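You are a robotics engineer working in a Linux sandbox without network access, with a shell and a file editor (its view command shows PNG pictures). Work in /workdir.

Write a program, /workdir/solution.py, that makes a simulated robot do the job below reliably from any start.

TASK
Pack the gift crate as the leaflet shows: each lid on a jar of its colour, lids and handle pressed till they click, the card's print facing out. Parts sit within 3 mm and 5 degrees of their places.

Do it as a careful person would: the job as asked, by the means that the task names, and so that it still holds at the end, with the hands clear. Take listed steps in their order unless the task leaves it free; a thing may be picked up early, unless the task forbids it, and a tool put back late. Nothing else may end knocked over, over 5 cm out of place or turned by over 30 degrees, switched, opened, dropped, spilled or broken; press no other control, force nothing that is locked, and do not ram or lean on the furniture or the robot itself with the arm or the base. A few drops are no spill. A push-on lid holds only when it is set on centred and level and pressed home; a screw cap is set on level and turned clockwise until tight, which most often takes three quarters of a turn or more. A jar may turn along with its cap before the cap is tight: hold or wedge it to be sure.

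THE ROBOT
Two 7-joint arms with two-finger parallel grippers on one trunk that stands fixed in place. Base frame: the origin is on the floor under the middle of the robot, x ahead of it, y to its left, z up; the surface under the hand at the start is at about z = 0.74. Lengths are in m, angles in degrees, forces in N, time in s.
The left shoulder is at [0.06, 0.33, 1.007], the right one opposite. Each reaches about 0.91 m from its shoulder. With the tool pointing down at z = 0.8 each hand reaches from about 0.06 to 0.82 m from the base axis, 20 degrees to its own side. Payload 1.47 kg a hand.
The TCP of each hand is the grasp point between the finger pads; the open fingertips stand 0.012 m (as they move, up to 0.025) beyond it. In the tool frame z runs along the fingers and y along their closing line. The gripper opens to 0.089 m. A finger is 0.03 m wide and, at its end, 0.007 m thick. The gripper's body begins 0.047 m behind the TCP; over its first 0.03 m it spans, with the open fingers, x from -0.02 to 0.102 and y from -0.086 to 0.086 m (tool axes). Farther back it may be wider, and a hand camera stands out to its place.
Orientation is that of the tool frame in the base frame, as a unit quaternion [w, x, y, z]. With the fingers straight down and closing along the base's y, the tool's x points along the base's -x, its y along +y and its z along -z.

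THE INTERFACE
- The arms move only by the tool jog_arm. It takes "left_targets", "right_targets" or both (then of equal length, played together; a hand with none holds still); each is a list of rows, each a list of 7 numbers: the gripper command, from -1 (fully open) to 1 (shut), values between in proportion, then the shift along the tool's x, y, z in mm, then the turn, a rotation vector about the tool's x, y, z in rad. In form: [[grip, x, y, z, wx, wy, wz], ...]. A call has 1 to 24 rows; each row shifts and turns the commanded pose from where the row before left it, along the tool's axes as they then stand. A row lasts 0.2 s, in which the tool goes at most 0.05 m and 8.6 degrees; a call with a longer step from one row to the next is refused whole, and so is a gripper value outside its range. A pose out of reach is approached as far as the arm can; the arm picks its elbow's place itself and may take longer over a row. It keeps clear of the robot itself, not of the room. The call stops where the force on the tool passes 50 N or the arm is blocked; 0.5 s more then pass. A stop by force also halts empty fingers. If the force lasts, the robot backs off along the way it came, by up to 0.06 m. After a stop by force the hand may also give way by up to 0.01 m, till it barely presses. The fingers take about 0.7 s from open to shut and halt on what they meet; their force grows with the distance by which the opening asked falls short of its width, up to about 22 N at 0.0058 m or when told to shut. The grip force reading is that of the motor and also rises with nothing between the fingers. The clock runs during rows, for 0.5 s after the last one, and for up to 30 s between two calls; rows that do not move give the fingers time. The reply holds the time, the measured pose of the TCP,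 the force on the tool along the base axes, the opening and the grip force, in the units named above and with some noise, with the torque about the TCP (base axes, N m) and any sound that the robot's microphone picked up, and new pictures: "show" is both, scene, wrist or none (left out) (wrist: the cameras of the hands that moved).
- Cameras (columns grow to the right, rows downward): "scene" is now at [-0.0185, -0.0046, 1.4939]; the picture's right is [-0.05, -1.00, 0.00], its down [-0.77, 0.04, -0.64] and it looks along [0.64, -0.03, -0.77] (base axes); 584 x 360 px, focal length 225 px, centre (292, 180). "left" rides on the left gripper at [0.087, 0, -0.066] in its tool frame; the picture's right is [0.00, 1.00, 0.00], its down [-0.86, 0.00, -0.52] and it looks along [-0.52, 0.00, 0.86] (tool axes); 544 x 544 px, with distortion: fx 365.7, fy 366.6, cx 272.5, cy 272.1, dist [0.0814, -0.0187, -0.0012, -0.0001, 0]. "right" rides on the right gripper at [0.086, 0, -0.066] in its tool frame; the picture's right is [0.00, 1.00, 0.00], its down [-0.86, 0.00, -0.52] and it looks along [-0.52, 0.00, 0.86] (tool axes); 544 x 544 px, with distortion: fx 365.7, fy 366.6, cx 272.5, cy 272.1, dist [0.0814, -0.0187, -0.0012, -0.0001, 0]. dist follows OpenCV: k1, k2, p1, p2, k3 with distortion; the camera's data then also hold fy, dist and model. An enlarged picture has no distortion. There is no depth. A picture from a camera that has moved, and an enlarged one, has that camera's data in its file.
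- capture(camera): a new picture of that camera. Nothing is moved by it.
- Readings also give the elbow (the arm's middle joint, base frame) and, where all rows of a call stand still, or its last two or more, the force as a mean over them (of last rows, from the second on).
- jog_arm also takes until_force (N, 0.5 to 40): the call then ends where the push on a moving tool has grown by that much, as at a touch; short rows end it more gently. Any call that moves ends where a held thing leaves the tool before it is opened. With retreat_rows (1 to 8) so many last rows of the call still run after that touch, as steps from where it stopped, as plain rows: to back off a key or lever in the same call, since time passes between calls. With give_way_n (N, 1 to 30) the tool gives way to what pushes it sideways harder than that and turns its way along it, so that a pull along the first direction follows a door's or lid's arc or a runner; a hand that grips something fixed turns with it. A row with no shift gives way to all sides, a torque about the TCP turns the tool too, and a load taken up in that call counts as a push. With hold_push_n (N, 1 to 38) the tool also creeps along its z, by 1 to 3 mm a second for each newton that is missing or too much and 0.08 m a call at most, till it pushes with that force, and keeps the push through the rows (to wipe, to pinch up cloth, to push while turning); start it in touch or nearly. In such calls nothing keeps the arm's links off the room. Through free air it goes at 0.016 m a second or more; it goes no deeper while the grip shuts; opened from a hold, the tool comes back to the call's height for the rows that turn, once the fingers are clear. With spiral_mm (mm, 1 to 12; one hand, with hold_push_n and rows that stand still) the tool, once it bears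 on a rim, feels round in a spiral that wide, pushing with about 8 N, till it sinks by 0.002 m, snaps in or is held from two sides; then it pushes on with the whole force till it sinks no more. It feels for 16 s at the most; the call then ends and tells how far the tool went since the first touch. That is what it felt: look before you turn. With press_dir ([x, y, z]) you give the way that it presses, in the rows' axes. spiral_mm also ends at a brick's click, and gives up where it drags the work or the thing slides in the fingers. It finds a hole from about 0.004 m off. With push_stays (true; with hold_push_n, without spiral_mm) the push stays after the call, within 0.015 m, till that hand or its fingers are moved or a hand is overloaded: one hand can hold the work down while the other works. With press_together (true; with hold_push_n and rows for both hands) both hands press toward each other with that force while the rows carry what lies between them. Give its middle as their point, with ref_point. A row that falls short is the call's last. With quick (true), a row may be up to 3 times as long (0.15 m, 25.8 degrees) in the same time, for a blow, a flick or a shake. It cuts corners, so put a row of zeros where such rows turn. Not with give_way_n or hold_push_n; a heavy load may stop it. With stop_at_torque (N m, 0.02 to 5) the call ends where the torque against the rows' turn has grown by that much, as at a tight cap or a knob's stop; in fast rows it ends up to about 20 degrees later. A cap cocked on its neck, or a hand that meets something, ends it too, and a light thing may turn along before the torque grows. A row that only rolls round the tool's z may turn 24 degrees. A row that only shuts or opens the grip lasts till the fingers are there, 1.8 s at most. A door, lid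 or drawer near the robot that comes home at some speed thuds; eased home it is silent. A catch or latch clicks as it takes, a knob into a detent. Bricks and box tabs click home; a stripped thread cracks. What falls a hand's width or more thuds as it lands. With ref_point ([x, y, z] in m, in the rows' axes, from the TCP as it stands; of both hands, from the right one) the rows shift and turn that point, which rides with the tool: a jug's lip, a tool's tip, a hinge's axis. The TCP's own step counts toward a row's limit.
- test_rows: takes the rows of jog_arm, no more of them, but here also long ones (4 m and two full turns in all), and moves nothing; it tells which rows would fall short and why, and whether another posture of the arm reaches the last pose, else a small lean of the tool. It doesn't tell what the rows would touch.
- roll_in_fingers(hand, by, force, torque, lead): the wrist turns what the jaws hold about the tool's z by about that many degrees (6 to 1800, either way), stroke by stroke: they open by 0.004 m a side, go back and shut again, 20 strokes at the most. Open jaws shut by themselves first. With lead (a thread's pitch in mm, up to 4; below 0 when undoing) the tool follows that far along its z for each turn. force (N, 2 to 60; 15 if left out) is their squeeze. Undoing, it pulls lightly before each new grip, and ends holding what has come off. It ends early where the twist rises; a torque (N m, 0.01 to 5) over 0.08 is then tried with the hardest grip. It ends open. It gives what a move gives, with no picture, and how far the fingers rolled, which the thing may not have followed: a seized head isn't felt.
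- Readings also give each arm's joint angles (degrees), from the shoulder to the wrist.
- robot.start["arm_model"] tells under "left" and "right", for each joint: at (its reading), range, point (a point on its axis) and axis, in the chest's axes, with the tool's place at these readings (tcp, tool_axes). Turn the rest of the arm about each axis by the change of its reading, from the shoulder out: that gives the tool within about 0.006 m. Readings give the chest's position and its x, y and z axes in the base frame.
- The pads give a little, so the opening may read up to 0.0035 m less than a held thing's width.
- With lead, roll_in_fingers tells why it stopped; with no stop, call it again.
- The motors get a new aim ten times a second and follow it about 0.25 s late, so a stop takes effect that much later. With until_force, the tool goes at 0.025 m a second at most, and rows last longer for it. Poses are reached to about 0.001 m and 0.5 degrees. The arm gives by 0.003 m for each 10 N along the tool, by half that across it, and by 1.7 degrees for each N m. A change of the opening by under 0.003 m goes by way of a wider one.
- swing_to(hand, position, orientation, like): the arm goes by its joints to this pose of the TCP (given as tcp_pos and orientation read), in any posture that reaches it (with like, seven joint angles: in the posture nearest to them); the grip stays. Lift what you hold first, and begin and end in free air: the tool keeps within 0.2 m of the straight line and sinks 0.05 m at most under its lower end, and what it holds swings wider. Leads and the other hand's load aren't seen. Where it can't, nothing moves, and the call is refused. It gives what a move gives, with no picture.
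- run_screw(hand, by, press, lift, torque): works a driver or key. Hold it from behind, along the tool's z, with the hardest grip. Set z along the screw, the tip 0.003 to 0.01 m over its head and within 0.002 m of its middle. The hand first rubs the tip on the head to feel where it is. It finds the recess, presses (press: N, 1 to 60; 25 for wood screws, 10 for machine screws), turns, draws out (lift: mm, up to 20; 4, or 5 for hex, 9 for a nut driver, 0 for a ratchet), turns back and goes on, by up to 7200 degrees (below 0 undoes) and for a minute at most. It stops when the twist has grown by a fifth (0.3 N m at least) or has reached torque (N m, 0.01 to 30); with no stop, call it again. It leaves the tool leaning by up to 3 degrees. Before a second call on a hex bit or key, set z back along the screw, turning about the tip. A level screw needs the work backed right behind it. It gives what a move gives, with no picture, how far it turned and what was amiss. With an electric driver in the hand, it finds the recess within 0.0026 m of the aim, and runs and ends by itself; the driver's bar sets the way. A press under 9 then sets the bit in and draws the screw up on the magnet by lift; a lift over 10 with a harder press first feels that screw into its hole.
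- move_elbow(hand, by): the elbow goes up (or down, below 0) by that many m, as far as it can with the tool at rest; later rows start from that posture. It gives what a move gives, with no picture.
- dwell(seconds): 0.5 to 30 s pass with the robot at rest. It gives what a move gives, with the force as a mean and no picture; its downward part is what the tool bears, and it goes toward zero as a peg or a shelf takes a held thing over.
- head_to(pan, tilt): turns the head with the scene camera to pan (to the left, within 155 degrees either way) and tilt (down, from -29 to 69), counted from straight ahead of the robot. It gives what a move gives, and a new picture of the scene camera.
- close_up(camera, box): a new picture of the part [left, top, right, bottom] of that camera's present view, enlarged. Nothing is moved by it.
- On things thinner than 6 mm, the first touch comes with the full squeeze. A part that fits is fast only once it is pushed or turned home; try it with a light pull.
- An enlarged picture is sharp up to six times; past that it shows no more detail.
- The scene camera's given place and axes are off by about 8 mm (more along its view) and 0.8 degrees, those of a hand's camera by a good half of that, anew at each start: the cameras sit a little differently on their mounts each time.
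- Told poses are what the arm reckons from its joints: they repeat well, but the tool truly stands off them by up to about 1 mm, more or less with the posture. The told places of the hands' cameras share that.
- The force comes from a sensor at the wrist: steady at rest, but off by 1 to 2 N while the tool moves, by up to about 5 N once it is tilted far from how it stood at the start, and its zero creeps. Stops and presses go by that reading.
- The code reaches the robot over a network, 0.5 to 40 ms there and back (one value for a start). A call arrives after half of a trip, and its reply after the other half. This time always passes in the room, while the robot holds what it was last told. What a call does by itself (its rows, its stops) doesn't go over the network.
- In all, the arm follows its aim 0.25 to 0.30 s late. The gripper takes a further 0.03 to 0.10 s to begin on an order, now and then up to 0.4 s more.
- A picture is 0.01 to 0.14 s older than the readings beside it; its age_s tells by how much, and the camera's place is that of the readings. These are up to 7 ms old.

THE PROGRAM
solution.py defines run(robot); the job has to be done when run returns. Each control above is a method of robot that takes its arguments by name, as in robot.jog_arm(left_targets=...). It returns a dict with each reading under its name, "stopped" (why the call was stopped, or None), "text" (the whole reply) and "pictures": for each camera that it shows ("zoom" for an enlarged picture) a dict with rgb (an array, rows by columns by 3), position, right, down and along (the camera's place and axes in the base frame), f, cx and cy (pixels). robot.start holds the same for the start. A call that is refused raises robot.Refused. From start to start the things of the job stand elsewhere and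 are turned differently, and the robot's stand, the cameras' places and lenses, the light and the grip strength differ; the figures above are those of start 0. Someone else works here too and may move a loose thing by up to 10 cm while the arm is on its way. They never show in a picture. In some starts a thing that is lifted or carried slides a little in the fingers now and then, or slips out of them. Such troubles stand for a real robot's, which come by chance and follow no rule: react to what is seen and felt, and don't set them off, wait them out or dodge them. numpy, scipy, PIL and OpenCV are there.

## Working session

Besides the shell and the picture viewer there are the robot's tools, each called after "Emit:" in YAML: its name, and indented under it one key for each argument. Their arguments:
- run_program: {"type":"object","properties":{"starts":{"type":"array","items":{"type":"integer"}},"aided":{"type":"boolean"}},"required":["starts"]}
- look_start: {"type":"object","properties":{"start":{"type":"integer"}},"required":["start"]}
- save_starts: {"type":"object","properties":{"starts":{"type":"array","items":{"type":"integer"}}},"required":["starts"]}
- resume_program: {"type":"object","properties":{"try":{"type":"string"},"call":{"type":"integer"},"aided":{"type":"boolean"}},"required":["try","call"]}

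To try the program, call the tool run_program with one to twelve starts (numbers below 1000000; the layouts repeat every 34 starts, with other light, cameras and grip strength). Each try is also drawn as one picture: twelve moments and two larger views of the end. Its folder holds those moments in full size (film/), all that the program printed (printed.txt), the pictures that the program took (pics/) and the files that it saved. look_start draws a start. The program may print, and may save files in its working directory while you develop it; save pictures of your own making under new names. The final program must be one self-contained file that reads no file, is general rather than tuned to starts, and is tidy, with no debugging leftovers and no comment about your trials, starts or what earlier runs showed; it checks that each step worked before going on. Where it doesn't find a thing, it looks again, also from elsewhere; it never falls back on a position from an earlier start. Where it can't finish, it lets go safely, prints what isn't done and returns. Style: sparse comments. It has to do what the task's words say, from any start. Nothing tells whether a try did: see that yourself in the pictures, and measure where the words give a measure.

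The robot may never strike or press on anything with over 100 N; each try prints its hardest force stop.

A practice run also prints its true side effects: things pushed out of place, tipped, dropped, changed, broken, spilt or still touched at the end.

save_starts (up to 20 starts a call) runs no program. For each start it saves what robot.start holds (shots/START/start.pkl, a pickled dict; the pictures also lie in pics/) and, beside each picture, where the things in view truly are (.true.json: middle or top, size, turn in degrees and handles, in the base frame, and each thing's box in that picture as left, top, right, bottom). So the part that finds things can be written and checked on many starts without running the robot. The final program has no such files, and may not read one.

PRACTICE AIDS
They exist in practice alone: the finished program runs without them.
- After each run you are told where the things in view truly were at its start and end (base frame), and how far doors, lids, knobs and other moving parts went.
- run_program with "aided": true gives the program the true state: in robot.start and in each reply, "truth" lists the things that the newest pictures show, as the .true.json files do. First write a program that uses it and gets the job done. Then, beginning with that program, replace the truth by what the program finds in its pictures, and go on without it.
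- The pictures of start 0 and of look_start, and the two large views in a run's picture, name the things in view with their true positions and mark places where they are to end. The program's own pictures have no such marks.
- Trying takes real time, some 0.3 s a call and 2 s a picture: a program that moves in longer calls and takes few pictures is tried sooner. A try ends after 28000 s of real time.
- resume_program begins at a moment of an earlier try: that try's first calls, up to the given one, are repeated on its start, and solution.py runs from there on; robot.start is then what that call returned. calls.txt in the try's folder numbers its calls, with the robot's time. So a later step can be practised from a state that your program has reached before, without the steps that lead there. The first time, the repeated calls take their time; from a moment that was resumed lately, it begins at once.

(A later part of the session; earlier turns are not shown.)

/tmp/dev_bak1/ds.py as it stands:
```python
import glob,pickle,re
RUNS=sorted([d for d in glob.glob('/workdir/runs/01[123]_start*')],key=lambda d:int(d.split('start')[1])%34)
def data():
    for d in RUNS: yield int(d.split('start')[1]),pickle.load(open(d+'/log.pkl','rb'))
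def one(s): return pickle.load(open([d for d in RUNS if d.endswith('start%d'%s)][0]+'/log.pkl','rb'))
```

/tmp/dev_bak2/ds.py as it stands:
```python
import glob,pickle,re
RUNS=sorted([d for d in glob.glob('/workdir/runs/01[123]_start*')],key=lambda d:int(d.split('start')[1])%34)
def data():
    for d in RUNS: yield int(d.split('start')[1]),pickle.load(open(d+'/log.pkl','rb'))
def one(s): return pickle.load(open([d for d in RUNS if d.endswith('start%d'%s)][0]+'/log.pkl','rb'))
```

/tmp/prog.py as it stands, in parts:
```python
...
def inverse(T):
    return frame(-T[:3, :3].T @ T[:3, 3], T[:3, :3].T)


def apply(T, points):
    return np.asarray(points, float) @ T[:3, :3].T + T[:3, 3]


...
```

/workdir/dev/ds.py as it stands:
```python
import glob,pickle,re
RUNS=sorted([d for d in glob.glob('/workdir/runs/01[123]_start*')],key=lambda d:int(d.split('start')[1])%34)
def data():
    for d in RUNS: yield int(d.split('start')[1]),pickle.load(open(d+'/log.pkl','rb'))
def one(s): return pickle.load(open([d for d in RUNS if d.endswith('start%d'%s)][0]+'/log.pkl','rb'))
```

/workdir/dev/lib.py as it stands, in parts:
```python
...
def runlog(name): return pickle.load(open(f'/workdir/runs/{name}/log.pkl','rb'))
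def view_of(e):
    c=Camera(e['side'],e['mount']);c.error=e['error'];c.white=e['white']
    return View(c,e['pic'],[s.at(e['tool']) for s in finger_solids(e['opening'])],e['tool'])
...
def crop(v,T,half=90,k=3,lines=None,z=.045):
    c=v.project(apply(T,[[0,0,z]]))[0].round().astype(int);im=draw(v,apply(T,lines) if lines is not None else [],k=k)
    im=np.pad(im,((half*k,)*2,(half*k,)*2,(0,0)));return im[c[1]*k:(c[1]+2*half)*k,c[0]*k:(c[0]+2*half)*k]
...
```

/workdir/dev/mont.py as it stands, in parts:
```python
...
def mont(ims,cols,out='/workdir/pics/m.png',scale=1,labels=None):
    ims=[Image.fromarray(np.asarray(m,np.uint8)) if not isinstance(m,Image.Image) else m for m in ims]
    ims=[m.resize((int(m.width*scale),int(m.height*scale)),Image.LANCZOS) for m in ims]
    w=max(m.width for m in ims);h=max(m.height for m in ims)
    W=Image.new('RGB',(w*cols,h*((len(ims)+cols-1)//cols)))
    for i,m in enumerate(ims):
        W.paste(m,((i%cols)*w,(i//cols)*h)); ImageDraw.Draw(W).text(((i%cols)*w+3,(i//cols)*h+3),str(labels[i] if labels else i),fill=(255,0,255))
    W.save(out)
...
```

```bash
cd /workdir/dev; cat p8_bench.py; sed -n 1,230p p9_task.py
```

```text
# ---------------------------------------------------------------- what is known of the table

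KIT = {(LONG, ""): 1, (SHORT, ""): 2, (HANDLE, ""): 1, (CARD, ""): 1, **dict.fromkeys(itertools.product((JAR, LID), COLOURS), 2)}


def level(T, z=TABLE):
    return shift(T[0, 3], T[1, 3], z) @ turn("z", heading(T))


class Bench:
    """The things on the table. A part in the crate has a place there and moves with it."""

    def __init__(self, arms):
        self.arms, self.crate = arms, None
        self.furniture, self.trays, self.parts = [], [], []

    def solids(self, *without):
        things = [self.crate, *self.furniture, *self.trays, *self.parts]
        return [s for thing in things if thing not in without for s in thing.solids]

    def screens(self, *without):
        """The solids that can hide something."""
        return self.solids(*without, *self.trays, *self.furniture[1:])

    def ground(self, T):
        on_tray = any((np.abs(apply(inverse(t.pose), T[:3, 3])[:2]) < t.shape.solids[0].half[:2]).all() for t in self.trays)
        return level(T, TABLE + TRAY_FLOOR * on_tray)

    def loose(self, *shapes):
        return [p for p in self.parts if p.place is None and p.shape in shapes]

    def move_crate(self, pose):
        self.crate.pose = pose
        for part in self.parts:
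            if part.place is not None:
                part.pose = pose @ part.place

    @property
    def packed(self):
        return [p for p in self.parts if p.place is not None]

    def crate_shape(self):
        """The crate with what is in it; the lids help to find it where they hide its rim."""
        lines = CRATE.lines + [moved(p.place, LID.lines[0][::2]) for p in self.packed if p.shape is LID]
        return Shape("packed crate", CRATE.solids + [s for p in self.packed for s in p.shape.at(p.place)], lines)

    def find_crate(self, view):
        """Finds the crate anywhere in a picture from the head, up to half a turn."""
        guesses = patches(view, "wood", 0.03, (0.105, 0.073), range(0, 180, 6), 2)
        found = [locate(CRATE, T, [view], (), 0.02, 8, freedom((10, 10, 8), (0.5, 0.5, 10))) for T in guesses]
        T, share = max(found, key=lambda f: f[1], default=(None, 0))
        if share < 0.6:
            raise Trouble("the crate was not found")
        self.crate = Part(CRATE, level(T))

    def find_furniture(self, view):
        T = fit(LEAFLET, search(LEAFLET, shift(0.82, -0.05, TABLE), [view], (), 0.12, 0.25, 0, span(4, 2))[0], [view])[0]
        self.furniture = [Part(LEAFLET, T), Part(WALL, frame(T[:3, 3]))]
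        guesses = patches(view, "blue", 0.008, (0.14, 0.125), range(-45, 46, 5), 3)
        found = sorted((locate(TRAY, T, [view], (), 0.008, 5) for T in guesses), key=lambda f: -f[1])[:2]
        if len(found) < 2 or found[1][1] < 0.3:
            raise Trouble("the trays were not found")
        self.trays = [Part(TRAY, T) for T, _ in sorted(found, key=lambda f: -f[0][1, 3])]

    def find_clipped(self, tray, clips, view=None):
        """Lists the parts that stand in a tray's clips; with a view, only those that it bears out."""
        self.parts = [p for p in self.parts if not (p.clipped and any(p.shape is shape for shape, _ in clips))]
        clips = [(shape, T) for shape, T in clips if self.lacks(shape)]
        if view and clips:
            solids, lines = [s for shape, T in clips for s in shape.at(T)], [moved(T, np.vstack(shape.lines)) for shape, T in clips]
            tray.pose = locate(Shape("clipped parts", solids, lines), tray.pose, [view], self.screens(), 0.03, 2)[0]
        parts = [Part(shape, tray.pose @ T, clipped=True) for shape, T in clips]
        for part in sorted(parts, key=lambda p: -brownness(p.shape, p.pose, view) if view else 0):
            if self.lacks(part.shape) and (not view or brownness(part.shape, part.pose, view) > 0.2):
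                self.parts.append(part)

    def keep(self, sightings):
        """Makes the likeliest sightings the list of upright jars and lids outside the crate."""
        self.parts = [p for p in self.parts if p not in self.loose(JAR, LID) or not p.upright]
        for part in sorted(sightings, key=lambda p: -p.quality):
            if self.lacks(part.shape, part.colour) and all(gap(part, p) > 0.045 for p in self.loose(JAR, LID)):
                same = [p for p in sightings if str(p) == str(part) and gap(part, p) < 0.025]
                self.parts.append(replace(min(same, key=lambda p: p.blur / p.quality), quality=part.quality))

    def update(self, view):
        """Follows loose jars and lids that have been moved into the view."""
        for seen in spot(view, self.screens(*self.loose(JAR, LID)), self.ground):
            known = min(self.loose(JAR, LID), key=lambda p: gap(p, seen), default=None)
            if known and gap(known, seen) < 0.012:
                known.pose = seen.pose if seen.blur < known.blur and str(seen) == str(known) else known.pose
            elif seen.quality > 0.6:
                twins = [p for p in self.loose(seen.shape) if p.colour == seen.colour and gap(p, seen) < 0.12]
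                gone = [p for p in twins if paint_score(p.shape, p.colour, p.pose, view, self.screens(p), 0.006)[1] < 0.4]
                if gone:
                    min(gone, key=lambda p: gap(p, seen)).pose = seen.pose
                    print("moved", seen, seen.pose[:2, 3].round(3))

    def lacks(self, shape, colour=""):
        known = self.parts + [arm.load for arm in self.arms if arm.load]
        return sum(p.shape is shape and p.colour == colour for p in known) < KIT[shape, colour]

    def missing(self):
        return [kind for kind in KIT if self.lacks(*kind)]


# ---------------------------------------------------------------- moving and looking

TABLE_AREA = (0.27, 0.97), (-0.66, 0.46)
TILES = list(itertools.product(((0.27, 0.64), (0.53, 0.97)), ((-0.70, -0.05), (-0.17, 0.50))))
NOOKS = [(0.62, -0.55), (0.80, -0.10), (0.84, -0.38), (0.84, 0.25), (0.62, 0.02), (0.42, -0.35), (0.42, 0.30), (0.42, -0.02)]


class Scout:
    """Takes the hands about over the table and keeps track of what is on it."""

    def __init__(self, robot):
        readings = dict(robot.start)
        self.robot, self.arms = robot, [Arm(robot, side, readings) for side in ("left", "right")]
        for arm in self.arms:
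            arm.camera = Camera(arm.side, inverse(arm.pose) @ told_pose(robot.start["pictures"][arm.side]))
        self.bench, self.head, self.overview = Bench(self.arms), Camera("scene"), None

    def other(self, arm):
        return self.arms[arm is self.arms[0]]

    def nearest_arm(self, point):
        return min(self.arms, key=lambda arm: np.linalg.norm(arm.shoulder[:2] - point[:2]) + bool(arm.load))

    def rise(self, arm):
        arm.follow(arm.column(hover(arm, arm.aim, self.bench.solids()), 0.02))

    def park(self, *arms):
        for arm in arms or self.arms:
            if apart(arm.pose, arm.rest)[0] > 0.02:
                if self.bench.crate:
                    self.rise(arm)
                    arm.follow(route(arm, arm.rest, self.bench.solids()))
                if not arm.load:
                    arm.swing(arm.rest)

    def travel(self, arm, T, alone=True):
        """Takes the hand to a pose over T."""
        if alone:
            self.park(self.other(arm))
        solids = self.bench.solids()
        stopped = arm.follow(route(arm, hover(arm, T, solids), solids))
        if stopped:
            raise Trouble(f"the {arm.side} arm stopped on its way: {stopped}")

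    def look(self, arm):
        """A picture from the hand; it also tells how a jar or lid sits in the fingers."""
        if not arm.load:
            arm.open_to(MAX_OPENING)
        arm.note(self.robot.dwell(seconds=0.5))
        picture = arm.note(self.robot.capture(camera=arm.side))["pictures"][arm.side]
        view = View(arm.camera, picture, [s.at(arm.pose) for s in finger_solids(arm.opening)], arm.pose)
        if arm.load:
            if arm.load.shape.side:
                self.measure_load(arm, arm.pose, view)
            view.body += arm.load.shape.at(arm.load_pose)
        return view

    def look_at(self, arm, target, roll=20, distance=0.40):
        self.travel(arm, viewpoint(arm, np.array(target), roll, distance, self.bench.solids()))
        return self.look(arm)

    def zoom(self, x, y):
        """An enlarged picture of a stretch of the table."""
        uv = self.overview.project(np.array(list(itertools.product(x, y, (TABLE, TABLE + 0.09)))))
        box = np.clip([uv.min(0), uv.max(0)], 0, self.overview.size).astype(int).ravel().tolist()
        return View(self.head, self.robot.close_up(camera="scene", box=box)["pictures"]["zoom"])

    def get_bearings(self, pan):
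        """Finds the crate and what stands round it, and calibrates the three cameras on it."""
        bench = self.bench
        self.park()
        self.overview = View(Camera("scene"), self.robot.head_to(pan=pan, tilt=52.0)["pictures"]["scene"])
        whole = self.zoom(*TABLE_AREA)
        bench.find_crate(whole)
        bench.find_furniture(whole)
        for tray, clips in zip(bench.trays, CLIPS):
            bench.find_clipped(tray, clips)
        seen = []
        for arm in self.arms[::-1]:
            views = [self.look_at(arm, bench.crate.pose[:3, 3] + [0, 0, 0.04], roll, distance)
                     for roll, distance in ((130, 0.30), (75, 0.22), (0, 0.26), (-85, 0.24))]
            bench.crate.pose = calibrate(arm.camera, views, bench.crate.pose)
            seen += views
        bench.crate.pose = max((bench.crate.pose @ turn("z", k) for k in (0, 180)), key=lambda T: holder_contrast(T, seen))
        near = search(CRATE, bench.crate.pose, [whole], (), 0.03, 0.03, 0, span(3, 1))[0]
        adjust(self.head, [], [sighting(CRATE, near, whole)], bench.crate.pose, np.zeros(6))
        bench.find_furniture(whole)

    def survey(self):
        """Looks for all loose parts: from the head, then with the hands until none is missing or in doubt."""
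        bench, sightings = self.bench, []

        def take_in(view):
            sightings.extend(spot(view, bench.screens(*bench.loose(JAR, LID)), bench.ground))
            bench.keep(sightings)

        self.park()
        views = [self.zoom(*tile) for tile in TILES]
        for tray, clips in zip(bench.trays, CLIPS):
            if any(bench.lacks(shape) or bench.loose(shape) for shape, _ in clips):
                views.append(self.look_at(self.nearest_arm(tray.pose[:3, 3]), apply(tray.pose, (0.07, 0, 0))))
                bench.find_clipped(tray, clips, views[-1])
        for view in views:
            take_in(view)
        for part in [p for p in bench.loose(JAR, LID) if p.quality < 0.5]:
            view = self.look_at(self.nearest_arm(part.pose[:3, 3]), part.pose[:3, 3], 0, 0.30)
            sightings[:] = [p for p in sightings if gap(p, part) > 0.025 or not view.shows(p.pose[None, :3, 3]).all()]
            take_in(view)
        for nook in NOOKS:
            if bench.missing():
                take_in(self.look_at(self.nearest_arm(nook), (*nook, TABLE), 0, 0.34))

    def look_again(self):
        """After a trouble: anything may have been moved."""
        bench = self.bench
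        self.park()
        whole = self.zoom(*TABLE_AREA)
        shape, others = bench.crate_shape(), bench.screens(bench.crate, *bench.packed)
        T, share = locate(shape, bench.crate.pose, [whole], others, 0.004, 1)
        if share < 0.7:
            T, share = max((T, share), locate(shape, bench.crate.pose, [whole], (), 0.12, 40), key=lambda f: f[1])
        bench.move_crate(T)
        self.survey()

    def confirm(self, part, view):
        """Measures a loose part from close by."""
        others = self.bench.screens(part)
        if part.shape.side:
            T, share = locate(part.shape, part.pose, [view], others, 0.008)
            _, score, in_sight = paint_score(part.shape, part.colour, T, view, others)
            found = share > 0.5 and (score > 0.1 or in_sight < 0.3 or share > 0.8)
            T = frame(T[:3, 3])
        else:
            T = search(part.shape, part.pose, [view], others, 0, 0.004, 0, span(1, 0.5))[0]
            T, share, _ = fit(part.shape, T, [view], others, freedom((0.5, 10, 0.1), (0.02, 0.02, 10)))
            found = share > 0.5 and brownness(part.shape, T, view) > 0.2
        if share < 0.65: print("weak", part, round(share, 2))
        if not found:
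            self.bench.parts.remove(part)
            raise Trouble(f"the {part} is not where it was")
        part.pose = T

    def measure_crate(self, views):
        bench = self.bench
        T, share = track(bench.crate_shape(), bench.crate.pose, views, bench.screens(bench.crate, *bench.packed))
        if share < 0.65: print("weak crate", round(share, 2))
        if share < 0.55:
            raise Trouble("the crate is not where it was")
        bench.move_crate(T)

    def measure_load(self, arm, tool, view):
        pose, share = find_in_fingers(arm.load.shape, arm.grip.pose, tool, view)
        if share < 0.75 or not arm.load.shape.side: print("load", arm.load, round(share, 2), np.round((inverse(pose) @ arm.grip.pose)[:3, 3] * 1000, 1), round(apart(pose, arm.grip.pose)[1], 1))
        if share > 0.6:
            arm.grip = replace(arm.grip, pose=pose)

    def show_load(self, arm):
        """Holds a flat part up to the other hand's camera, since its own sees it only edge on."""
        other, spot = self.other(arm), shift(y=0.1 * arm.sign, z=-0.09) @ MEETING
        self.travel(arm, min((spot @ turn("z", k) @ arm.grip.pose for k in HALF_TURNS), key=lambda T: strain(arm, T)))
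        self.travel(other, gaze(other, arm.load_pose[:3, 3] + [0, 0, 0.06], -90 * other.sign, -25, 0.32), alone=False)
        view = self.look(other)
        tool = find_fingers(arm.pose, arm.opening, view)
        view.body += hand_solids(tool, arm.opening)
        self.measure_load(arm, tool, view)


# ---------------------------------------------------------------- the job

ON_JAR = shift(z=0.076)
CENTRED = 0.0018
TRIES = 7


@dataclass(eq=False)
class Place:
    """Where the leaflet puts a part, in the crate's axes; the card holder is on the crate's -y side."""
    shape: Shape
    pose: np.ndarray
    colour: str = ""
    under: "Place" = None
    part: Part = None

    def __str__(self):
        return f"{self.colour} {self.shape.name}".strip()


def leaflet_steps():
    jars = [Place(JAR, shift(u, v, 0.007), colour) for colour, u in zip(COLOURS, (-0.064, 0, 0.064)) for v in (-0.032, 0.032)]
    return [[Place(LONG, shift(z=0.007))],
            [Place(SHORT, shift(0.032 * k, 0, 0.007) @ ACROSS) for k in BOTH],
            jars,
            [Place(LID, jar.pose @ ON_JAR, jar.colour, jar) for jar in jars],
            [Place(HANDLE, shift(z=0.0158))],
            [Place(CARD, shift(0, -0.0711, 0.012))]]


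class Packer(Scout):
    def __init__(self, robot):
        super().__init__(robot)
        self.steps = leaflet_steps()

    def goal(self, place):
        return place.under.part.pose @ ON_JAR if place.under else self.bench.crate.pose @ place.pose

    def settle_in(self, place, pose):
        """Notes where a packed part is; a lid takes its jar along."""
        place.part.pose, place.part.place = pose, inverse(self.bench.crate.pose) @ pose
        if place.under:
            self.settle_in(place.under, pose @ inverse(ON_JAR))

    def measure_packed(self, place, views):
        """Returns whether the part is there."""
        T, share = track(place.shape, place.part.pose, views, self.bench.screens(place.part))
        if share > 0.5:
            self.settle_in(place, T)
        if share < 0.6: print("weak packed", place, round(share, 2))
        return share > 0.3

    def fetch(self, part, goal, pick):
        """Picks a part up, after a look at it from just above."""
        for _ in range(4):
            arm, planned = pick.arm, pick.pose
            self.travel(arm, planned)
            view = self.look(arm)
            self.bench.update(view)
            self.confirm(part, view)
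            pick = plan_pick(self.arms, part, goal, self.bench.solids(part))[1]
```

```bash
cd /workdir/dev; sed -n 230,500p p9_task.py; cat dbg.py lib.py mock.py
```

```text
            pick = plan_pick(self.arms, part, goal, self.bench.solids(part))[1]
            if not pick:
                raise Trouble(f"the {part} cannot be reached")
            if pick.arm is arm and np.less(apart(pick.pose, planned), (0.012, 25)).all():
                self.reach_down(part, pick)
                self.bench.parts.remove(part)
                self.take(part, pick)
                arm.lift(HANDLING[part.shape].rise_out, 0.008)
                self.rise(arm)
                return arm
        raise Trouble(f"the {part} was not seen steadily")

    def reach_down(self, part, pick):
        arm = pick.arm
        arm.open_to(pick.grip.approach if part.place is None else pick.grip.release)
        arm.move_over(pick.pose)
        for height in (HANDLING[part.shape].rise_out + 0.005, 0):
            if arm.lower(shift(z=height) @ pick.pose):
                raise Trouble(f"the fingers met something over the {part}")
            arm.settle(shift(z=height) @ pick.pose)

    def take(self, part, pick):
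        arm, grip = pick.arm, pick.grip
        off = inverse(pick.pose) @ arm.pose
        arm.open_to(grip.width - 0.002 if grip.gentle else 0)
        if abs(arm.opening - grip.width) > 0.0022:
            arm.open_to(grip.approach)
            raise Trouble(f"the fingers did not close on the {part}")
        arm.load, part.clipped = part, False
        arm.grip = replace(grip, pose=grip.pose @ twist(np.r_[off[:3, 3], rotvec(off)] * [1, 0, 1, 0, 1, 0]))

    def let_go(self, arm, pose):
        part, arm.load = arm.load, None
        arm.open_to(arm.grip.release)
        arm.lift(0.045)
        part.pose = pose
        self.bench.parts.append(part)
        self.rise(arm)
        return part

    def line_up(self, arm, goal, measure):
        """Brings the load over its goal and looks; returns the tool's pose with the load at the goal."""
        T = None
        for _ in range(5):
            before, T = T, putting(arm, arm.load.shape, goal(), arm.grip, self.bench.solids(), 0.003 * (T is None))[1]
            if T is None:
                raise Trouble(f"the {arm.load} cannot be brought to its place")
            if before is not None and np.less(apart(before, T), (0.008, 10)).all():
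                return T
            self.travel(arm, T)
            measure(self.look(arm))
        raise Trouble(f"the {arm.load} could not be lined up")

    def put_down(self, arm, pose):
        T = self.line_up(arm, lambda: pose, self.bench.update)
        arm.move_over(T)
        if arm.lower(shift(z=0.008) @ T):
            raise Trouble("something is in the way on the table")
        arm.lower(shift(z=-0.006) @ T, LIGHT_TOUCH, 0.001)
        self.let_go(arm, self.bench.ground(arm.load_pose))

    def hand_over(self, giver, goal):
        taker, part = self.other(giver), giver.load
        plan = handover(giver, taker, part.shape, giver.grip, endings_of(taker, part.shape, goal, self.bench.solids()))[1]
        if not plan:
            raise Trouble(f"the {part} cannot be handed over")
        pose, grip = plan

        def aside(arm, T):
            return shift(y=0.13 * arm.sign, z=0.04) @ T

        self.park()
        giver.swing(aside(giver, pose @ giver.grip.pose))
        giver.settle(pose @ giver.grip.pose)
        self.look(giver)
        T = giver.load_pose @ grip.pose
        taker.open_to(grip.approach)
        taker.swing(aside(taker, T @ shift(z=-0.05)))
        try:
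            taker.settle(T @ shift(z=-0.045))
            if taker.move(T, step=0.004, until_force=TOUCH):
                raise Trouble(f"the fingers met the {part}")
            taker.settle(T)
            self.take(part, Pick(taker, grip, T))
            giver.load = None
            giver.open_to(giver.grip.approach)
        finally:
            for arm in sorted(self.arms, key=lambda arm: bool(arm.load)):
                if not arm.load:
                    arm.move(arm.aim @ shift(z=-0.045), step=0.01)
                arm.move(aside(arm, arm.aim))
                arm.swing(arm.rest)

    def push_home(self, arm, way, T):
        """Lowers the load to the tool's pose T and presses; returns whether it went home."""
        mouth, arm.heard = shift(z=way.entry + 0.004) @ T, ""
        arm.move_over(T)
        if arm.lower(mouth):
            return False
        arm.settle(mouth, 0.0004)
        stages = (way.entry - 0.003, 0.0005), (0.004, 0.002), (-0.0045, 0.0007)
        touched = any(arm.lower(shift(z=height) @ T, way.touch, step) for height, step in stages)
        first = arm.pose[2, 3] - T[2, 3]
        if "snap" not in arm.heard and not (touched and arm.pose[2, 3] - T[2, 3] < way.caught):
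            print("miss", arm.load, f"{first * 1000:.1f}", touched)
            return False
        for force in way.press:
            arm.lower(shift(z=-0.008) @ T, force, 0.001)
            if first > 0.002 or force != way.press[0]: print(arm.load, f"first {first * 1000:.1f} then {(arm.pose[2, 3] - T[2, 3]) * 1000:.1f}", force, arm.heard)
            if "snap" in arm.heard:
                return True
        return not way.clicks

    def seat(self, arm, place):
        """Sets the load on its place; after a miss it looks again and aims a little aside."""
        def measure(view):
            self.measure_crate([view])
            if place.under:
                self.measure_packed(place.under, [view])

        for misses, offset in enumerate(FEELERS):
            if not place.shape.side and (misses % 4 == 1 or place.shape is HANDLE and not misses):
                self.show_load(arm)
            T = self.line_up(arm, lambda: self.goal(place), measure)
            if self.push_home(arm, HANDLING[place.shape], frame(self.goal(place)[:3, :3] @ [*offset, 0] / 1000) @ T):
                place.part = self.let_go(arm, self.goal(place))
                self.settle_in(place, place.part.pose)
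                return
            self.rise(arm)
        raise Trouble(f"the {place} would not go home")

    def press_down(self, arm, place):
        """Presses on a divider's top edge with the shut fingers, and so feels whether it is all the way in."""
        part = place.part
        arm.open_to(0)
        tips = apply(frame(rotation=arm.aim[:3, :3]), hand_points(0))
        tip = tips[tips[:, 2] < tips[:, 2].min() + 0.001].mean(0)
        T = frame(apply(part.pose, (0, 0.003, 0.040)) - tip, arm.aim[:3, :3])
        arm.move_over(T)
        arm.lower(shift(z=0.008) @ T, 8)
        for force in (8, 18):
            arm.lower(shift(z=-0.004) @ T, force, 0.001)
            high = arm.pose[2, 3] - T[2, 3]
            if high < 0.0018:
                break
        if high > 0.001: print(part, f"pressed {high * 1000:.1f}")
        self.rise(arm)
        if high > 0.0025:
            part.pose, part.place, place.part = shift(z=high) @ part.pose, None, None
            raise Trouble(f"the {part} stands too high")

    def straighten(self, place):
        """Shifts a jar, by its lid if it has one, to the middle of its cell."""
        bench, part = self.bench, place.part
        pick = plan_pick(self.arms, part, part.pose, bench.solids(part))[1]
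        if not pick:
            raise Trouble(f"the {part} cannot be reached")
        arm, hold = pick.arm, frame(-part.pose[:3, 3]) @ pick.pose
        self.travel(arm, pick.pose)
        view = self.look(arm)
        self.measure_crate([view])
        self.measure_packed(place, [view])
        self.reach_down(part, replace(pick, pose=frame(part.pose[:3, 3]) @ hold))
        arm.open_to(0)
        arm.lift(0.003)
        T = frame((bench.crate.pose @ place.pose)[:3, 3]) @ hold
        arm.settle(shift(z=0.003) @ T, 0.0004)
        arm.lower(shift(z=-0.003) @ T, LIGHT_TOUCH, 0.0007)
        arm.open_to(pick.grip.release)
        arm.lift(0.045)
        self.settle_in(place, bench.crate.pose @ place.pose)

    def inspect(self, places):
        """Looks at the crate from three sides; returns the places whose jar or lid is off the middle."""
        middle = apply(self.bench.crate.pose, (0, 0, 0.06))
        views = [self.look_at(self.nearest_arm(middle), middle, roll, 0.27) for roll in (-110, 0, 110)]
        self.measure_crate(views)
        for place in places:
            if not self.measure_packed(place, views):
                self.bench.parts.remove(place.part)
                place.part = None
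                raise Trouble(f"the {place} is not in its place")
        print("inspect", [np.round((p.part.place - p.pose)[:2, 3] * 1000, 1).tolist() for p in places])
        return [p for p in places if p.shape.side and np.linalg.norm((p.part.place - p.pose)[:2, 3]) > CENTRED]

    def set_right(self, places):
        for _ in range(3):
            crooked = self.inspect(places)
            for place in crooked:
                self.straighten(place)
            if not crooked:
                return

    def choose(self, places):
        """The part to take next, for the far places first, with its goal and the way to take it."""
        bench = self.bench
        pairs = [(self.goal(place), [p for p in bench.loose(place.shape) if p.colour == place.colour])
                 for place in self.far_first(places)]
        for goal, parts in pairs:
            plans = [(*plan_pick(self.arms, part, goal, bench.solids(part)), part) for part in parts]
            _, pick, part = min(plans, key=lambda plan: plan[0], default=(0, None, None))
            if pick:
                return part, goal, pick
        for goal, part in ((goal, part) for goal, parts in pairs for part in parts):
            for other in sorted(bench.loose(JAR, LID, HANDLE), key=lambda p: gap(p, part))[1:5]:
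                if plan_pick(self.arms, part, goal, bench.solids(part, other))[1]:
                    aim = self.goal_of(other)
                    if pick := plan_pick(self.arms, other, aim, bench.solids(other))[1]:
                        return other, aim, pick
        raise Trouble(f"no {places[0].shape.name} is in sight and in reach")

    def far_first(self, places):
        return sorted(places, key=lambda p: -np.linalg.norm(self.bench.crate.pose[:2] @ p.pose[:, 3] - self.arms[0].shoulder[:2]))

    def places_for(self, part):
        return self.far_first([p for step in self.steps for p in step if str(p) == str(part) and not p.part])

    def goal_of(self, part):
        return self.bench.crate.pose @ self.places_for(part)[0].pose

    def advance(self, step):
        """Moves one part: to its place, to the other hand, to a handier spot, or out of another's way."""
        arm = next((arm for arm in self.arms if arm.load), None) or self.fetch(*self.choose([p for p in step if not p.part]))
        part, solids = arm.load, self.bench.solids()
        for place in self.places_for(part):
            if place in step and putting(arm, part.shape, self.goal(place), arm.grip, solids, 0.003)[1] is not None:
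                self.seat(arm, place)
                if part.shape in (LONG, SHORT):
                    self.press_down(arm, place)
                return
        if can_stop_over(part.shape, arm.grip) or part.shape is not step[0].shape:
            self.put_down(arm, plan_stopover(self.arms, arm, self.goal_of(part), solids))
        else:
            self.hand_over(arm, self.goal_of(part))

    def keep_trying(self, action, done=lambda: True):
        """Repeats an action, with a fresh look after each trouble, until it has done its work."""
        troubled = False
        for _ in range(TRIES):
            try:
                if troubled:
                    self.look_again()
                troubled = False
                action()
                if done():
                    return
            except (Trouble, self.robot.Refused) as trouble:
                print(f"Trying again: {trouble}.")
                troubled = True
        raise Trouble("too many tries")

    def work(self):
        self.get_bearings(-6.0)
        self.survey()
        for step in self.steps:
            while not all(p.part for p in step):
                filled = sum(bool(p.part) for p in step)
                self.keep_trying(lambda: self.advance(step), lambda: sum(bool(p.part) for p in step) > filled)
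                if step[0].shape.side and all(p.part for p in step):
                    self.keep_trying(lambda: self.set_right([p for p in step if p.part]))
        self.keep_trying(lambda: self.set_right([p for step in self.steps[3:] for p in step if p.part]))
        self.park()


def run(robot):
    Packer(robot).work()


# ---- dev only
import pickle, time, traceback
_LOG=[];_calls=[0]
class _Spy:
    def __init__(s,r): s._r=r;s.start=r.start;s.Refused=r.Refused;s.last=None
    def __getattr__(s,n):
        f=getattr(s._r,n)
        def g(**k):
            r=f(**k);_calls[0]+=1;s.last=r
            if 'left the tool' in str(r.get('stopped')):
                h='left' if 'left hand' in r['stopped'] else 'right';print('  SLIP',r['t'],'taken at',_taken[0],'now',r[h+'_tcp_pos'],'in',[f.name for f in traceback.extract_stack()[-6:-2]])
            elif (r.get('stopped') and 'changed by as much' not in r['stopped']) or r.get('heard','snap')!='snap': print(f'    {n} t={r["t"]}',str(r.get('stopped'))[:110],r.get('heard',''))
            return r
        return g
_print=print
_taken=[0];_take=Packer.take
def _take2(self,part,pick):
    _take(self,part,pick);_taken[0]=(pick.arm.readings['t'],pick.arm.readings[pick.arm.side+'_tcp_pos'])
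Packer.take=_take2
_again=Scout.look_again
def _again2(self):
    try: _again(self)
    finally:
        tr=self.robot.last.get('truth') or []
        print('  missing',[(s.name,c) for s,c in self.bench.missing()],[(t['name'],t['centre'],t['tilt']) for t in tr if t['tilt']>5])
Scout.look_again=_again2
for _n in ('hand_over','put_down','straighten'):
    def _w(self,*a,_f=getattr(Packer,_n),_n=_n): print(_n,a[0].load if _n!='straighten' else a[0]);return _f(self,*a)
    setattr(Packer,_n,_w)
def print(*a): _print(f'[{_calls[0]}|{len(_LOG)}]',*a)
_look=Scout.look
def _look2(self,arm):
    v=_look(self,arm);r=self.robot.last
    _LOG.append(dict(call=_calls[0],tag=traceback.extract_stack()[-2].name,side=arm.side,pic=r['pictures'][arm.side],tool=arm.pose,opening=arm.opening,mount=arm.camera.mount,error=arm.camera.error.copy(),white=arm.camera.white,
        load=arm.load and (arm.load.shape.name,arm.load.colour),grasp=arm.grip and inverse(arm.grip.pose),other=(lambda o:o.load and (o.load.shape.name,o.pose,o.grip.pose,o.opening))(self.other(arm)),truth=r.get('truth'),joints=arm.readings[arm.side+'_joint angles'],crate=self.bench.crate.pose,parts=[(p.shape.name,p.colour,p.pose,p.place) for p in self.bench.parts+self.bench.trays+self.bench.furniture]))
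    if arm.load and r.get('truth'):
        T=arm.load_pose;sh=arm.load.shape;c=apply(T,[0,0,{JAR:.0425,LID:.006,CARD:.028}.get(sh,.02)])
        for t in r['truth']:
            d=(np.array(t['centre'])-c)@arm.pose[:3,:3]*1000
            if sh.name.split()[-1] in t['name'].split() and (2.5<np.linalg.norm(d)<40 or (np.linalg.norm(d)<40 and t['tilt']>1)): print('  TRUE slide',arm.load,d.round(1),t['tilt'])
    return v
Scout.look=_look2
def _final(spy):
    r=spy.capture(camera='scene');tr=r.get('truth')
    if not tr: return
    c=[t for t in tr if 'crate' in t['name']][0];C=frame((*c['centre'][:2],TABLE))@turn('z',c['yaw'])@shift(0,.0036,0);out=[];worst=0
    goals={'long':[(0,0,27)],'short':[(32,0,27),(-32,0,27)],'chilli':[(-64,32,49.5),(-64,-32,49.5)],'celery':[(0,32,49.5),(0,-32,49.5)],'cheese':[(64,32,49.5),(64,-32,49.5)],
      'red':[(-64,32,89),(-64,-32,89)],'green':[(0,32,89),(0,-32,89)],'yellow':[(64,32,89),(64,-32,89)],'card':[(0,-71.1,40)]}
    for t in tr:
        g=[goals[w] for w in t['name'].split() if w in goals]
        if g:
            d=min((apply(inverse(C),t['centre'])*1000-x for x in g[0]),key=np.linalg.norm);worst=max(worst,np.linalg.norm(d))
            if np.linalg.norm(d)>2.4 or t['tilt']>2: out.append(f"{t['name']} {d.round(0)} tilt {t['tilt']}")
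    print('FINAL',len(tr),f'worst {worst:.1f}',out if len(out)<5 else f'{len(out)} out')
_run=run
def run(robot):
    t=time.process_time()
    spy=_Spy(robot)
    try: _run(spy)
    except Exception: print(traceback.format_exc()[-500:])
    try: _final(spy)
    except Exception: print(traceback.format_exc()[-300:])
    print(f'calls {_calls[0]} cpu {time.process_time()-t:.0f}')
    pickle.dump(_LOG,open('log.pkl','wb'))
# dev: load the program's parts into one namespace
import glob,sys,os,time,pickle
_src=''.join(open(f).read() for f in sorted(glob.glob('/workdir/dev/p[0-9]_*.py')))
open('/tmp/prog.py','w').write(_src)
exec(compile(_src,'/tmp/prog.py','exec'))
from ds import *
from mont import mont
np.set_printoptions(suppress=True,linewidth=200,precision=4)
def tool_of(e):
    st=e['state'];w,x,y,z=st[e['h']+'_orientation'];return frame(st[e['h']+'_tcp_pos'],Rotation.from_quat([x,y,z,w]).as_matrix())
def views_of(L):
    cams={'scene':Camera('scene'),'right':Camera('right',inverse(tool_of(L[5]))@told_pose(L[5]['pic'])),'left':Camera('left',inverse(tool_of(L[11]))@told_pose(L[11]['pic']))};V=[]
    for e in L:
        body=[] if e['h']=='scene' else [s.at(tool_of(e)) for s in finger_solids(e['state'][e['h']+'_width'])]
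        V.append(View(cams[e['h']],e['pic'],body,None if e['h']=='scene' else tool_of(e)))
    return cams,V
def truth_of(L):
    out=[];
    for e in L[:1]:
        for t in e['truth']:
            c=t['centre'];T=frame((c[0],c[1],t['foot_top_z'][0]))@turn('z',t['yaw'])
            if t['name']=='gift crate':T=T@shift(0,.0036,0)
            out.append((t['name'],T))
    return out
def ortho(v,T,xr,yr,res):
    x,y=np.meshgrid(np.arange(*xr,res),np.arange(yr[1],yr[0],-res))
    uv=v.project(apply(T,np.stack([x,y,0*x],-1))).astype(np.float32)
    return cv2.remap(v.rgb,uv[...,0],uv[...,1],cv2.INTER_CUBIC).clip(0,255).astype(np.uint8)
def draw(v,pts,col=(255,0,255),im=None,k=1):
    if im is None: im=cv2.resize(v.rgb.astype(np.uint8),None,fx=k,fy=k,interpolation=cv2.INTER_CUBIC)
    if len(pts):
        for u in (v.project(pts)+.5)*k-.5: cv2.circle(im,tuple(int(round(a*16)) for a in u),10,col,-1,cv2.LINE_AA,4)
    return im
def calibrated(s,L=None):
    L=L or one(s);cams,V=views_of(L);c=pickle.load(open('/workdir/dev/cal.pkl','rb'))[s]
    for n in cams: cams[n].error=c.get(n,np.zeros(6))
    return L,cams,V,c['crate']
def grid_on(im,xr,yr,res,step=.01):
    im=im.astype(np.uint8).copy();g=im.copy()
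    for u in np.arange(np.ceil(xr[0]/step-1e-6),xr[1]/step)*step:
        x=int(round((u-xr[0])/res));cv2.line(g,(x,0),(x,im.shape[0]),(0,255,255),1)
        for a in(im,g):cv2.putText(a,f'{u*1000:.0f}',(x+2,im.shape[0]-4),0,.35,(0,0,255))
    for v in np.arange(np.ceil(yr[0]/step-1e-6),yr[1]/step)*step:
        y=int(round((yr[1]-v)/res));cv2.line(g,(0,y),(im.shape[1],y),(0,255,255),1)
        for a in(im,g):cv2.putText(a,f'{v*1000:.0f}',(2,y-2),0,.35,(0,0,255))
    return cv2.addWeighted(im,.75,g,.25,0)

def true_parts(L):
    P=[]
    for n,T in truth_of(L):
        sh={'gift crate':CRATE,'long divider':LONG,'short divider':SHORT,'gift card':CARD}.get(n) or (JAR if 'jar' in n else LID)
        if sh is SHORT:T=T@turn('z',-90)
        P.append(Part(sh,T,{'chilli':'red','celery':'green','cheese':'yellow'}.get(n.split()[0],n.split()[0]) if sh in(JAR,LID) else ''))
    card=[p for p in P if p.shape is CARD][0];t2=card.pose@inverse(CLIPS[1][1][1]);t1=P[1].pose@inverse(CLIPS[0][0][1])
    return P+[Part(HANDLE,t2@CLIPS[1][0][1]),Part(TRAY,t1),Part(TRAY,t2),Part(LEAFLET,shift(round(t2[0,3]/.05-.2)*.05+.01+.177,round((t2[1,3]+.04)/.05)*.05-.04+.28,TABLE))]
def ground_of(P):
    def ground(T):
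        T=T.copy();T[2,3]=TABLE+TRAY_FLOOR*any((np.abs(apply(inverse(p.pose),T[:3,3])[:2])<(.14,.125)).all() for p in P if p.shape is TRAY);return T
    return ground
SH={s.name:s for s in(CRATE,TRAY,LEAFLET,WALL,LONG,SHORT,CARD,HANDLE,JAR,LID)}
def runlog(name): return pickle.load(open(f'/workdir/runs/{name}/log.pkl','rb'))
def view_of(e):
    c=Camera(e['side'],e['mount']);c.error=e['error'];c.white=e['white']
    return View(c,e['pic'],[s.at(e['tool']) for s in finger_solids(e['opening'])],e['tool'])
def bench_of(e):
    B=Bench([]);B.crate=Part(CRATE,e['crate'])
    for n,c,T,pl in e['parts']:
        p=Part(SH[n],T,c,place=pl);(B.trays if n=='tray' else B.furniture if n in('leaflet','wall') else B.parts).append(p)
    return B
def overlay(e,k=1,load=True):
    v=view_of(e);B=bench_of(e);im=None;own=SH[e['load'][0]].at(e['tool']@e['grasp']) if e['load'] else []
    for p in [B.crate]+B.parts:
        im=draw(v,apply(p.pose,p.shape.outline(p.pose,v,B.screens(p)+own)[0]),(255,0,255),im,k)
    if e['load'] and load:
        T=e['tool']@e['grasp'];im=draw(v,apply(T,SH[e['load'][0]].outline(T,v)[0]),(0,255,255),im,k)
    return im
def show(items,cols=3,k=1):
    ims=[];lab=[];cache={}
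    for n,i in items:
        L=cache.setdefault(n,None) or runlog(n);cache[n]=L;ims.append(overlay(L[i],k));lab.append(f"{n} {i} {L[i]['tag']}")
    mont(ims,cols,labels=lab)
def true_pose(e,p):
    t=min((t for t in e['truth'] if p.shape.name.split()[-1] in t['name'].split()),key=lambda t:np.linalg.norm(np.array(t['centre'][:2])-p.pose[:2,3]))
    return shift(*t['centre'][:2],p.pose[2,3])
def crop(v,T,half=90,k=3,lines=None,z=.045):
    c=v.project(apply(T,[[0,0,z]]))[0].round().astype(int);im=draw(v,apply(T,lines) if lines is not None else [],k=k)
    im=np.pad(im,((half*k,)*2,(half*k,)*2,(0,0)));return im[c[1]*k:(c[1]+2*half)*k,c[0]*k:(c[0]+2*half)*k]
class FR:
    start={'arm_model':{'left':{'point':[[.06,.33,0]]},'right':{'point':[[.06,-.33,0]]}}}
def fake_arms():
    rd={'chest position':[0,0,1.007],'left_orientation':[0,0,1,0],'right_orientation':[0,0,1,0],'left_tcp_pos':[.4,.2,1],'right_tcp_pos':[.4,-.2,1],'left_width':.088,'right_width':.088}
    return [Arm(FR,s,rd) for s in('left','right')]
# logic test without pictures: perception replaced by the truth
from lib import *
class Refused(Exception): pass
class Mock:
    Refused=Refused
    def __init__(s):
        s.T={'left':tool_pose((.41,.21,1.03),0),'right':tool_pose((.43,-.17,1.06),0)};s.w={'left':.0888,'right':.0888};s.n=0;s.pk=None
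        pic=dict(right=[1,0,0],down=[0,1,0],along=[0,0,1],position=[0,0,0])
        s.start={**FR.start,**s.rd(),'chest position':[0,0,1.007],'pictures':{'left':pic,'right':pic}}
    def rd(s,**k):
        d={'stopped':None,'t':0,**k};s.n+=1
        for h in s.T:
            x,y,z,w=Rotation.from_matrix(s.T[h][:3,:3]).as_quat();d[h+'_orientation']=[w,x,y,z];d[h+'_tcp_pos']=s.T[h][:3,3].tolist();d[h+'_width']=s.w[h]
        return d
    def jog_arm(s,left_targets=None,right_targets=None,until_force=None):
        h='left' if left_targets else 'right';arm=s.pk.arms[h=='right'];rows=left_targets or right_targets;assert len(rows)<=24
        for r in rows:
            assert np.linalg.norm(r[1:4])<=50 and np.linalg.norm(r[4:])<np.radians(8.6),r
            s.T[h]=s.T[h]@twist([*np.divide(r[1:4],1000),*r[4:]]);s.w[h]=max((1-r[0])*.0444,s.hold.get(h,0) if r[0]>-1 else 0)
            if until_force and arm.load:
                P=s.T[h]@inverse(arm.grip.pose);g=[p for st in s.pk.steps for p in st if not p.part and str(p)==str(arm.load) and np.linalg.norm((s.pk.bench.crate.pose@p.pose-P)[:2,3])<.004]
                z=(s.pk.bench.crate.pose@g[0].pose)[2,3] if g else TABLE
                if P[2,3]<z: s.T[h]=shift(z=z-P[2,3])@s.T[h];return s.rd(stopped='touch',heard='snap')
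        return s.rd()
    def swing_to(s,hand,position,orientation,like):
        s.T[hand]=frame(position,Rotation.from_quat(orientation[1:]+orientation[:1]).as_matrix());return s.rd()
    hold={}
class P2(Packer):
    def look(s,arm):
        if not arm.load: arm.open_to(MAX_OPENING)
    def get_bearings(s,pan): s.park()
    def survey(s): pass
    def look_again(s): s.park()
    def confirm(s,*a): pass
    def measure_crate(s,*a): pass
    def measure_packed(s,place,v):
        if place.shape is LID and not getattr(s,'once',0): s.once=1;s.settle_in(place,shift(.003)@place.part.pose)
        return True
    def measure_load(s,*a): pass
    def show_load(s,arm):
        try: Packer.show_load(s,arm)
        except AttributeError:
            o=s.other(arm);print('  show: clearance',round(clearance(apply(o.pose,o.points),hand_solids(arm.pose,arm.opening),.2),3),np.round(o.posture(o.pose),2),np.round(arm.posture(arm.pose),2))
    def take(s,part,pick): s.robot.hold[pick.arm.side]=pick.grip.width;Packer.take(s,part,pick)
    def put_down(s,arm,T): print('put down',arm.load,T[:2,3]);Packer.put_down(s,arm,T)
    def hand_over(s,arm,T): print('hand over',arm.load);Packer.hand_over(s,arm,T)
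Bench.update=lambda s,v:None
def mock(s):
    P=true_parts(one(s));R=Mock();pk=P2(R);R.pk=pk;B=pk.bench
    for a in pk.arms:a.camera.mount=frame((.087,0,-.066),np.array([[0,1,0],[-.855,0,-.519],[-.519,0,.855]]).T)
    B.crate=P[0];B.trays=[p for p in P if p.shape is TRAY];B.furniture=[P[-1],Part(WALL,frame(P[-1].pose[:3,3]))];B.parts=[p for p in P[1:] if p.shape not in(TRAY,LEAFLET)]
    for sh,c in B.missing():
        xy=max(((x,y) for x in np.arange(.35,.6,.03) for y in np.arange(-.4,.3,.03)),key=lambda p:clearance(np.array([[*p,.75]]),B.solids(),.2));B.parts.append(Part(sh,shift(*xy,TABLE),c))
    return pk
if __name__=='__main__':
  for s in map(int,sys.argv[1:]):
    pk=mock(s);t=time.time();pk.work();print(s,'calls',pk.robot.n,round(time.time()-t))
```

```bash
cd /workdir; ls runs | tail -40 | tr '\n' ' '; echo; grep -H -A3 "SLIP\|slipped" runs/01[5-9]*/printed.txt | cut -c1-260 | head -70
```

```text
012_start0 012_start1 012_start2 012_start3 012_start4 012_start5 012_start6 012_start7 012_start8 012_start9 013_start44 013_start45 013_start46 013_start47 013_start49 013_start50 013_start51 013_start52 013_start53 014_start11 015_start0 015_start11 015_start3 016_start11 016_start3 017_start0 017_start1 017_start11 017_start12 017_start4 017_start7 018_start11 019_start0 019_start1 019_start10 019_start11 019_start12 019_start14 019_start16 019_start4 
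runs/015_start0/printed.txt:[230|31] Trying again: the green jar slipped out of the fingers.
runs/015_start0/printed.txt-[301|42] green jar (0, 0) short 1.2 
runs/015_start0/printed.txt-[343|46] yellow jar off [1.  0.6]
runs/015_start0/printed.txt-[380|50] Trying again: the red jar is not where it was.
--
runs/017_start0/printed.txt:[127|21] Trying again: the short divider slipped out of the fingers.
runs/017_start0/printed.txt-[190|30] short divider pressed -0.8
runs/017_start0/printed.txt-[221|32] short divider pressed -0.7
runs/017_start0/printed.txt-[242|34]   TRUE slide yellow jar [-0.7 -0.3  3.9] 2
--
runs/017_start7/printed.txt:[301|27] Trying again: the red jar slipped out of the fingers.
runs/017_start7/printed.txt-[418|38] weak red lid 0.61 1.0
runs/017_start7/printed.txt-[512|45]   TRUE slide yellow lid [-0.2 -0.5 -7.4] 1
runs/017_start7/printed.txt-[528|47] weak red lid 0.56 1.0
--
runs/019_start16/printed.txt:[64|11]   SLIP 110.8 taken at (108.5, [0.7676, 0.317, 0.795]) now [0.7671, 0.3168, 0.8455] in ['<lambda>', 'advance', 'fetch', 'rise']
runs/019_start16/printed.txt:[64|11] Trying again: the long divider slipped out of the fingers.
runs/019_start16/printed.txt-[80|12]   missing [] []
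runs/019_start16/printed.txt-[80|12] Trying again: the right arm stopped on its way: fell short.
runs/019_start16/printed.txt-[97|14]   missing [] []
```

```bash
cd /workdir/dev; cat t10.py t14.py t12.py mont.py
```

```text
from lib import *
for n in sys.argv[1:]:
  L=runlog(n);out=[]
  for i,e in enumerate(L):
    if e['load'] and e['load'][0] in('jar','lid'):
        T=e['tool']@e['grasp'];sh=SH[e['load'][0]];v=view_of(e);h=[[0,0,{'jar':.0425,'lid':.006}[sh.name]]]
        t=min(e['truth'],key=lambda t:np.linalg.norm(np.array(t['centre'])-apply(T,h)[0]),default=None)
        f=lambda T:((np.array(t['centre'])-apply(T,h)[0])@e['tool'][:3,:3]*1000).round(1)
        if not t or np.abs(f(T)).max()>20: continue
        t0=time.time();res=[]
        for d in (np.eye(4),shift(.003,0,-.004)@turn('y',3),shift(-.012,0,.013)@turn('y',-5)):
            g,share=find_in_fingers(sh,inverse(e['grasp'])@d,e['tool'],v);M=e['tool']@inverse(g);res.append(f"{f(M)} {np.degrees(np.arccos(M[2,2])):.1f} {share:.2f}")
        print(i,sh.name,'tilt',t['tilt'],' | '.join(res),round(time.time()-t0,1))
from lib import *
R=[]
for n in sys.argv[1:]:
  L=runlog(n);prev=None
  for i,e in enumerate(L):
    if e['load'] and e['load'][0]=='jar' and L[i-1]['tag']=='fetch':
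        v=view_of(e);T=e['tool']@e['grasp'];h=[[0,0,.0425]]
        t=min(e['truth'],key=lambda t:np.linalg.norm(np.array(t['centre'])-apply(T,h)[0]),default=None)
        g=min(HANDLING[JAR].grips,key=lambda g:abs(slant(g.pose)-slant(e['tool']))+(np.sign(g.pose[0,2])!=np.sign(inverse(e['grasp'])[0,2]))*3)
        T0=e['tool']@inverse(g.pose);n0=len(JAR.outline(T0,v)[0]);p,share=find_in_fingers(JAR,g.pose,e['tool'],v);M=e['tool']@inverse(p)
        f=lambda T:((np.array(t['centre'])-apply(T,h)[0])@e['tool'][:3,:3]*1000).round(1)
        R.append((round(np.degrees(np.arcsin(g.pose[0,2]))),n,i,n0,len(JAR.outline(M,v)[0]),round(share,2),f(T0),f(M),t['tilt'],round(np.degrees(np.arccos(M[2,2])),1)))
for r in sorted(R,key=lambda r:r[0]): print(*r)
from lib import *
# accuracy of confirm-like location in the fetch views vs truth
for n in sys.argv[1:]:
  L=runlog(n);out=[]
  for i,e in enumerate(L):
    if e['tag']=='fetch':
        B=bench_of(e);v=view_of(e)
        p=min((p for p in B.parts if p.place is None),key=lambda p:np.linalg.norm(p.pose[:2,3]-(e['tool'][:3,3]+e['tool'][:3,2]*.1)[:2]))
        if not p.shape.side: continue
        try: Tt=true_pose(e,p)
        except ValueError: continue
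        if apart(Tt,frame(p.pose[:3,3]))[0]>.015: continue
        T,share=locate(p.shape,p.pose,[v],B.screens(p),.008)
        d=((T-Tt)[:3,3]@e['tool'][:3,:3]*1000)[:2]
        out.append(f"{i}{p.shape.name[0]}({d[0]:.1f},{d[1]:.1f}|{share:.2f})")
  print(n,' '.join(out))
import sys,pickle,numpy as np
from PIL import Image, ImageDraw
def mont(ims,cols,out='/workdir/pics/m.png',scale=1,labels=None):
    ims=[Image.fromarray(np.asarray(m,np.uint8)) if not isinstance(m,Image.Image) else m for m in ims]
    ims=[m.resize((int(m.width*scale),int(m.height*scale)),Image.LANCZOS) for m in ims]
    w=max(m.width for m in ims);h=max(m.height for m in ims)
    W=Image.new('RGB',(w*cols,h*((len(ims)+cols-1)//cols)))
    for i,m in enumerate(ims):
        W.paste(m,((i%cols)*w,(i//cols)*h)); ImageDraw.Draw(W).text(((i%cols)*w+3,(i//cols)*h+3),str(labels[i] if labels else i),fill=(255,0,255))
    W.save(out)
if __name__=='__main__':
    L=pickle.load(open(sys.argv[1]+'/log.pkl','rb'))
    idx=[int(a) for a in sys.argv[3:]] or range(len(L))
    mont([L[i]['pic']['rgb'] for i in idx],int(sys.argv[2]),labels=list(idx))
```

```bash
cd /workdir/dev; cp -r /workdir/dev /tmp/dev_bak3; cat > x1.py <<'E'
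from lib import *
ims=[];lab=[]
for n in sorted(glob.glob('/workdir/runs/019_*')):
    n=os.path.basename(n);L=runlog(n)
    for i,e in enumerate(L):
        if e['other'] and e['other'][0]=='gift card' or e['other'] and e['other'][0]=='card':
            _,tool,g,op=e['other'];v=view_of(e);T=tool@inverse(g)
            face=np.sign(apply(inverse(T),v.eye)[1])
            ims.append(crop(v,T,70,3,z=.028));lab.append(f'{n} {i} face {face}')
mont(ims,4,labels=lab)
E
python x1.py
```

```text
(no output)
```

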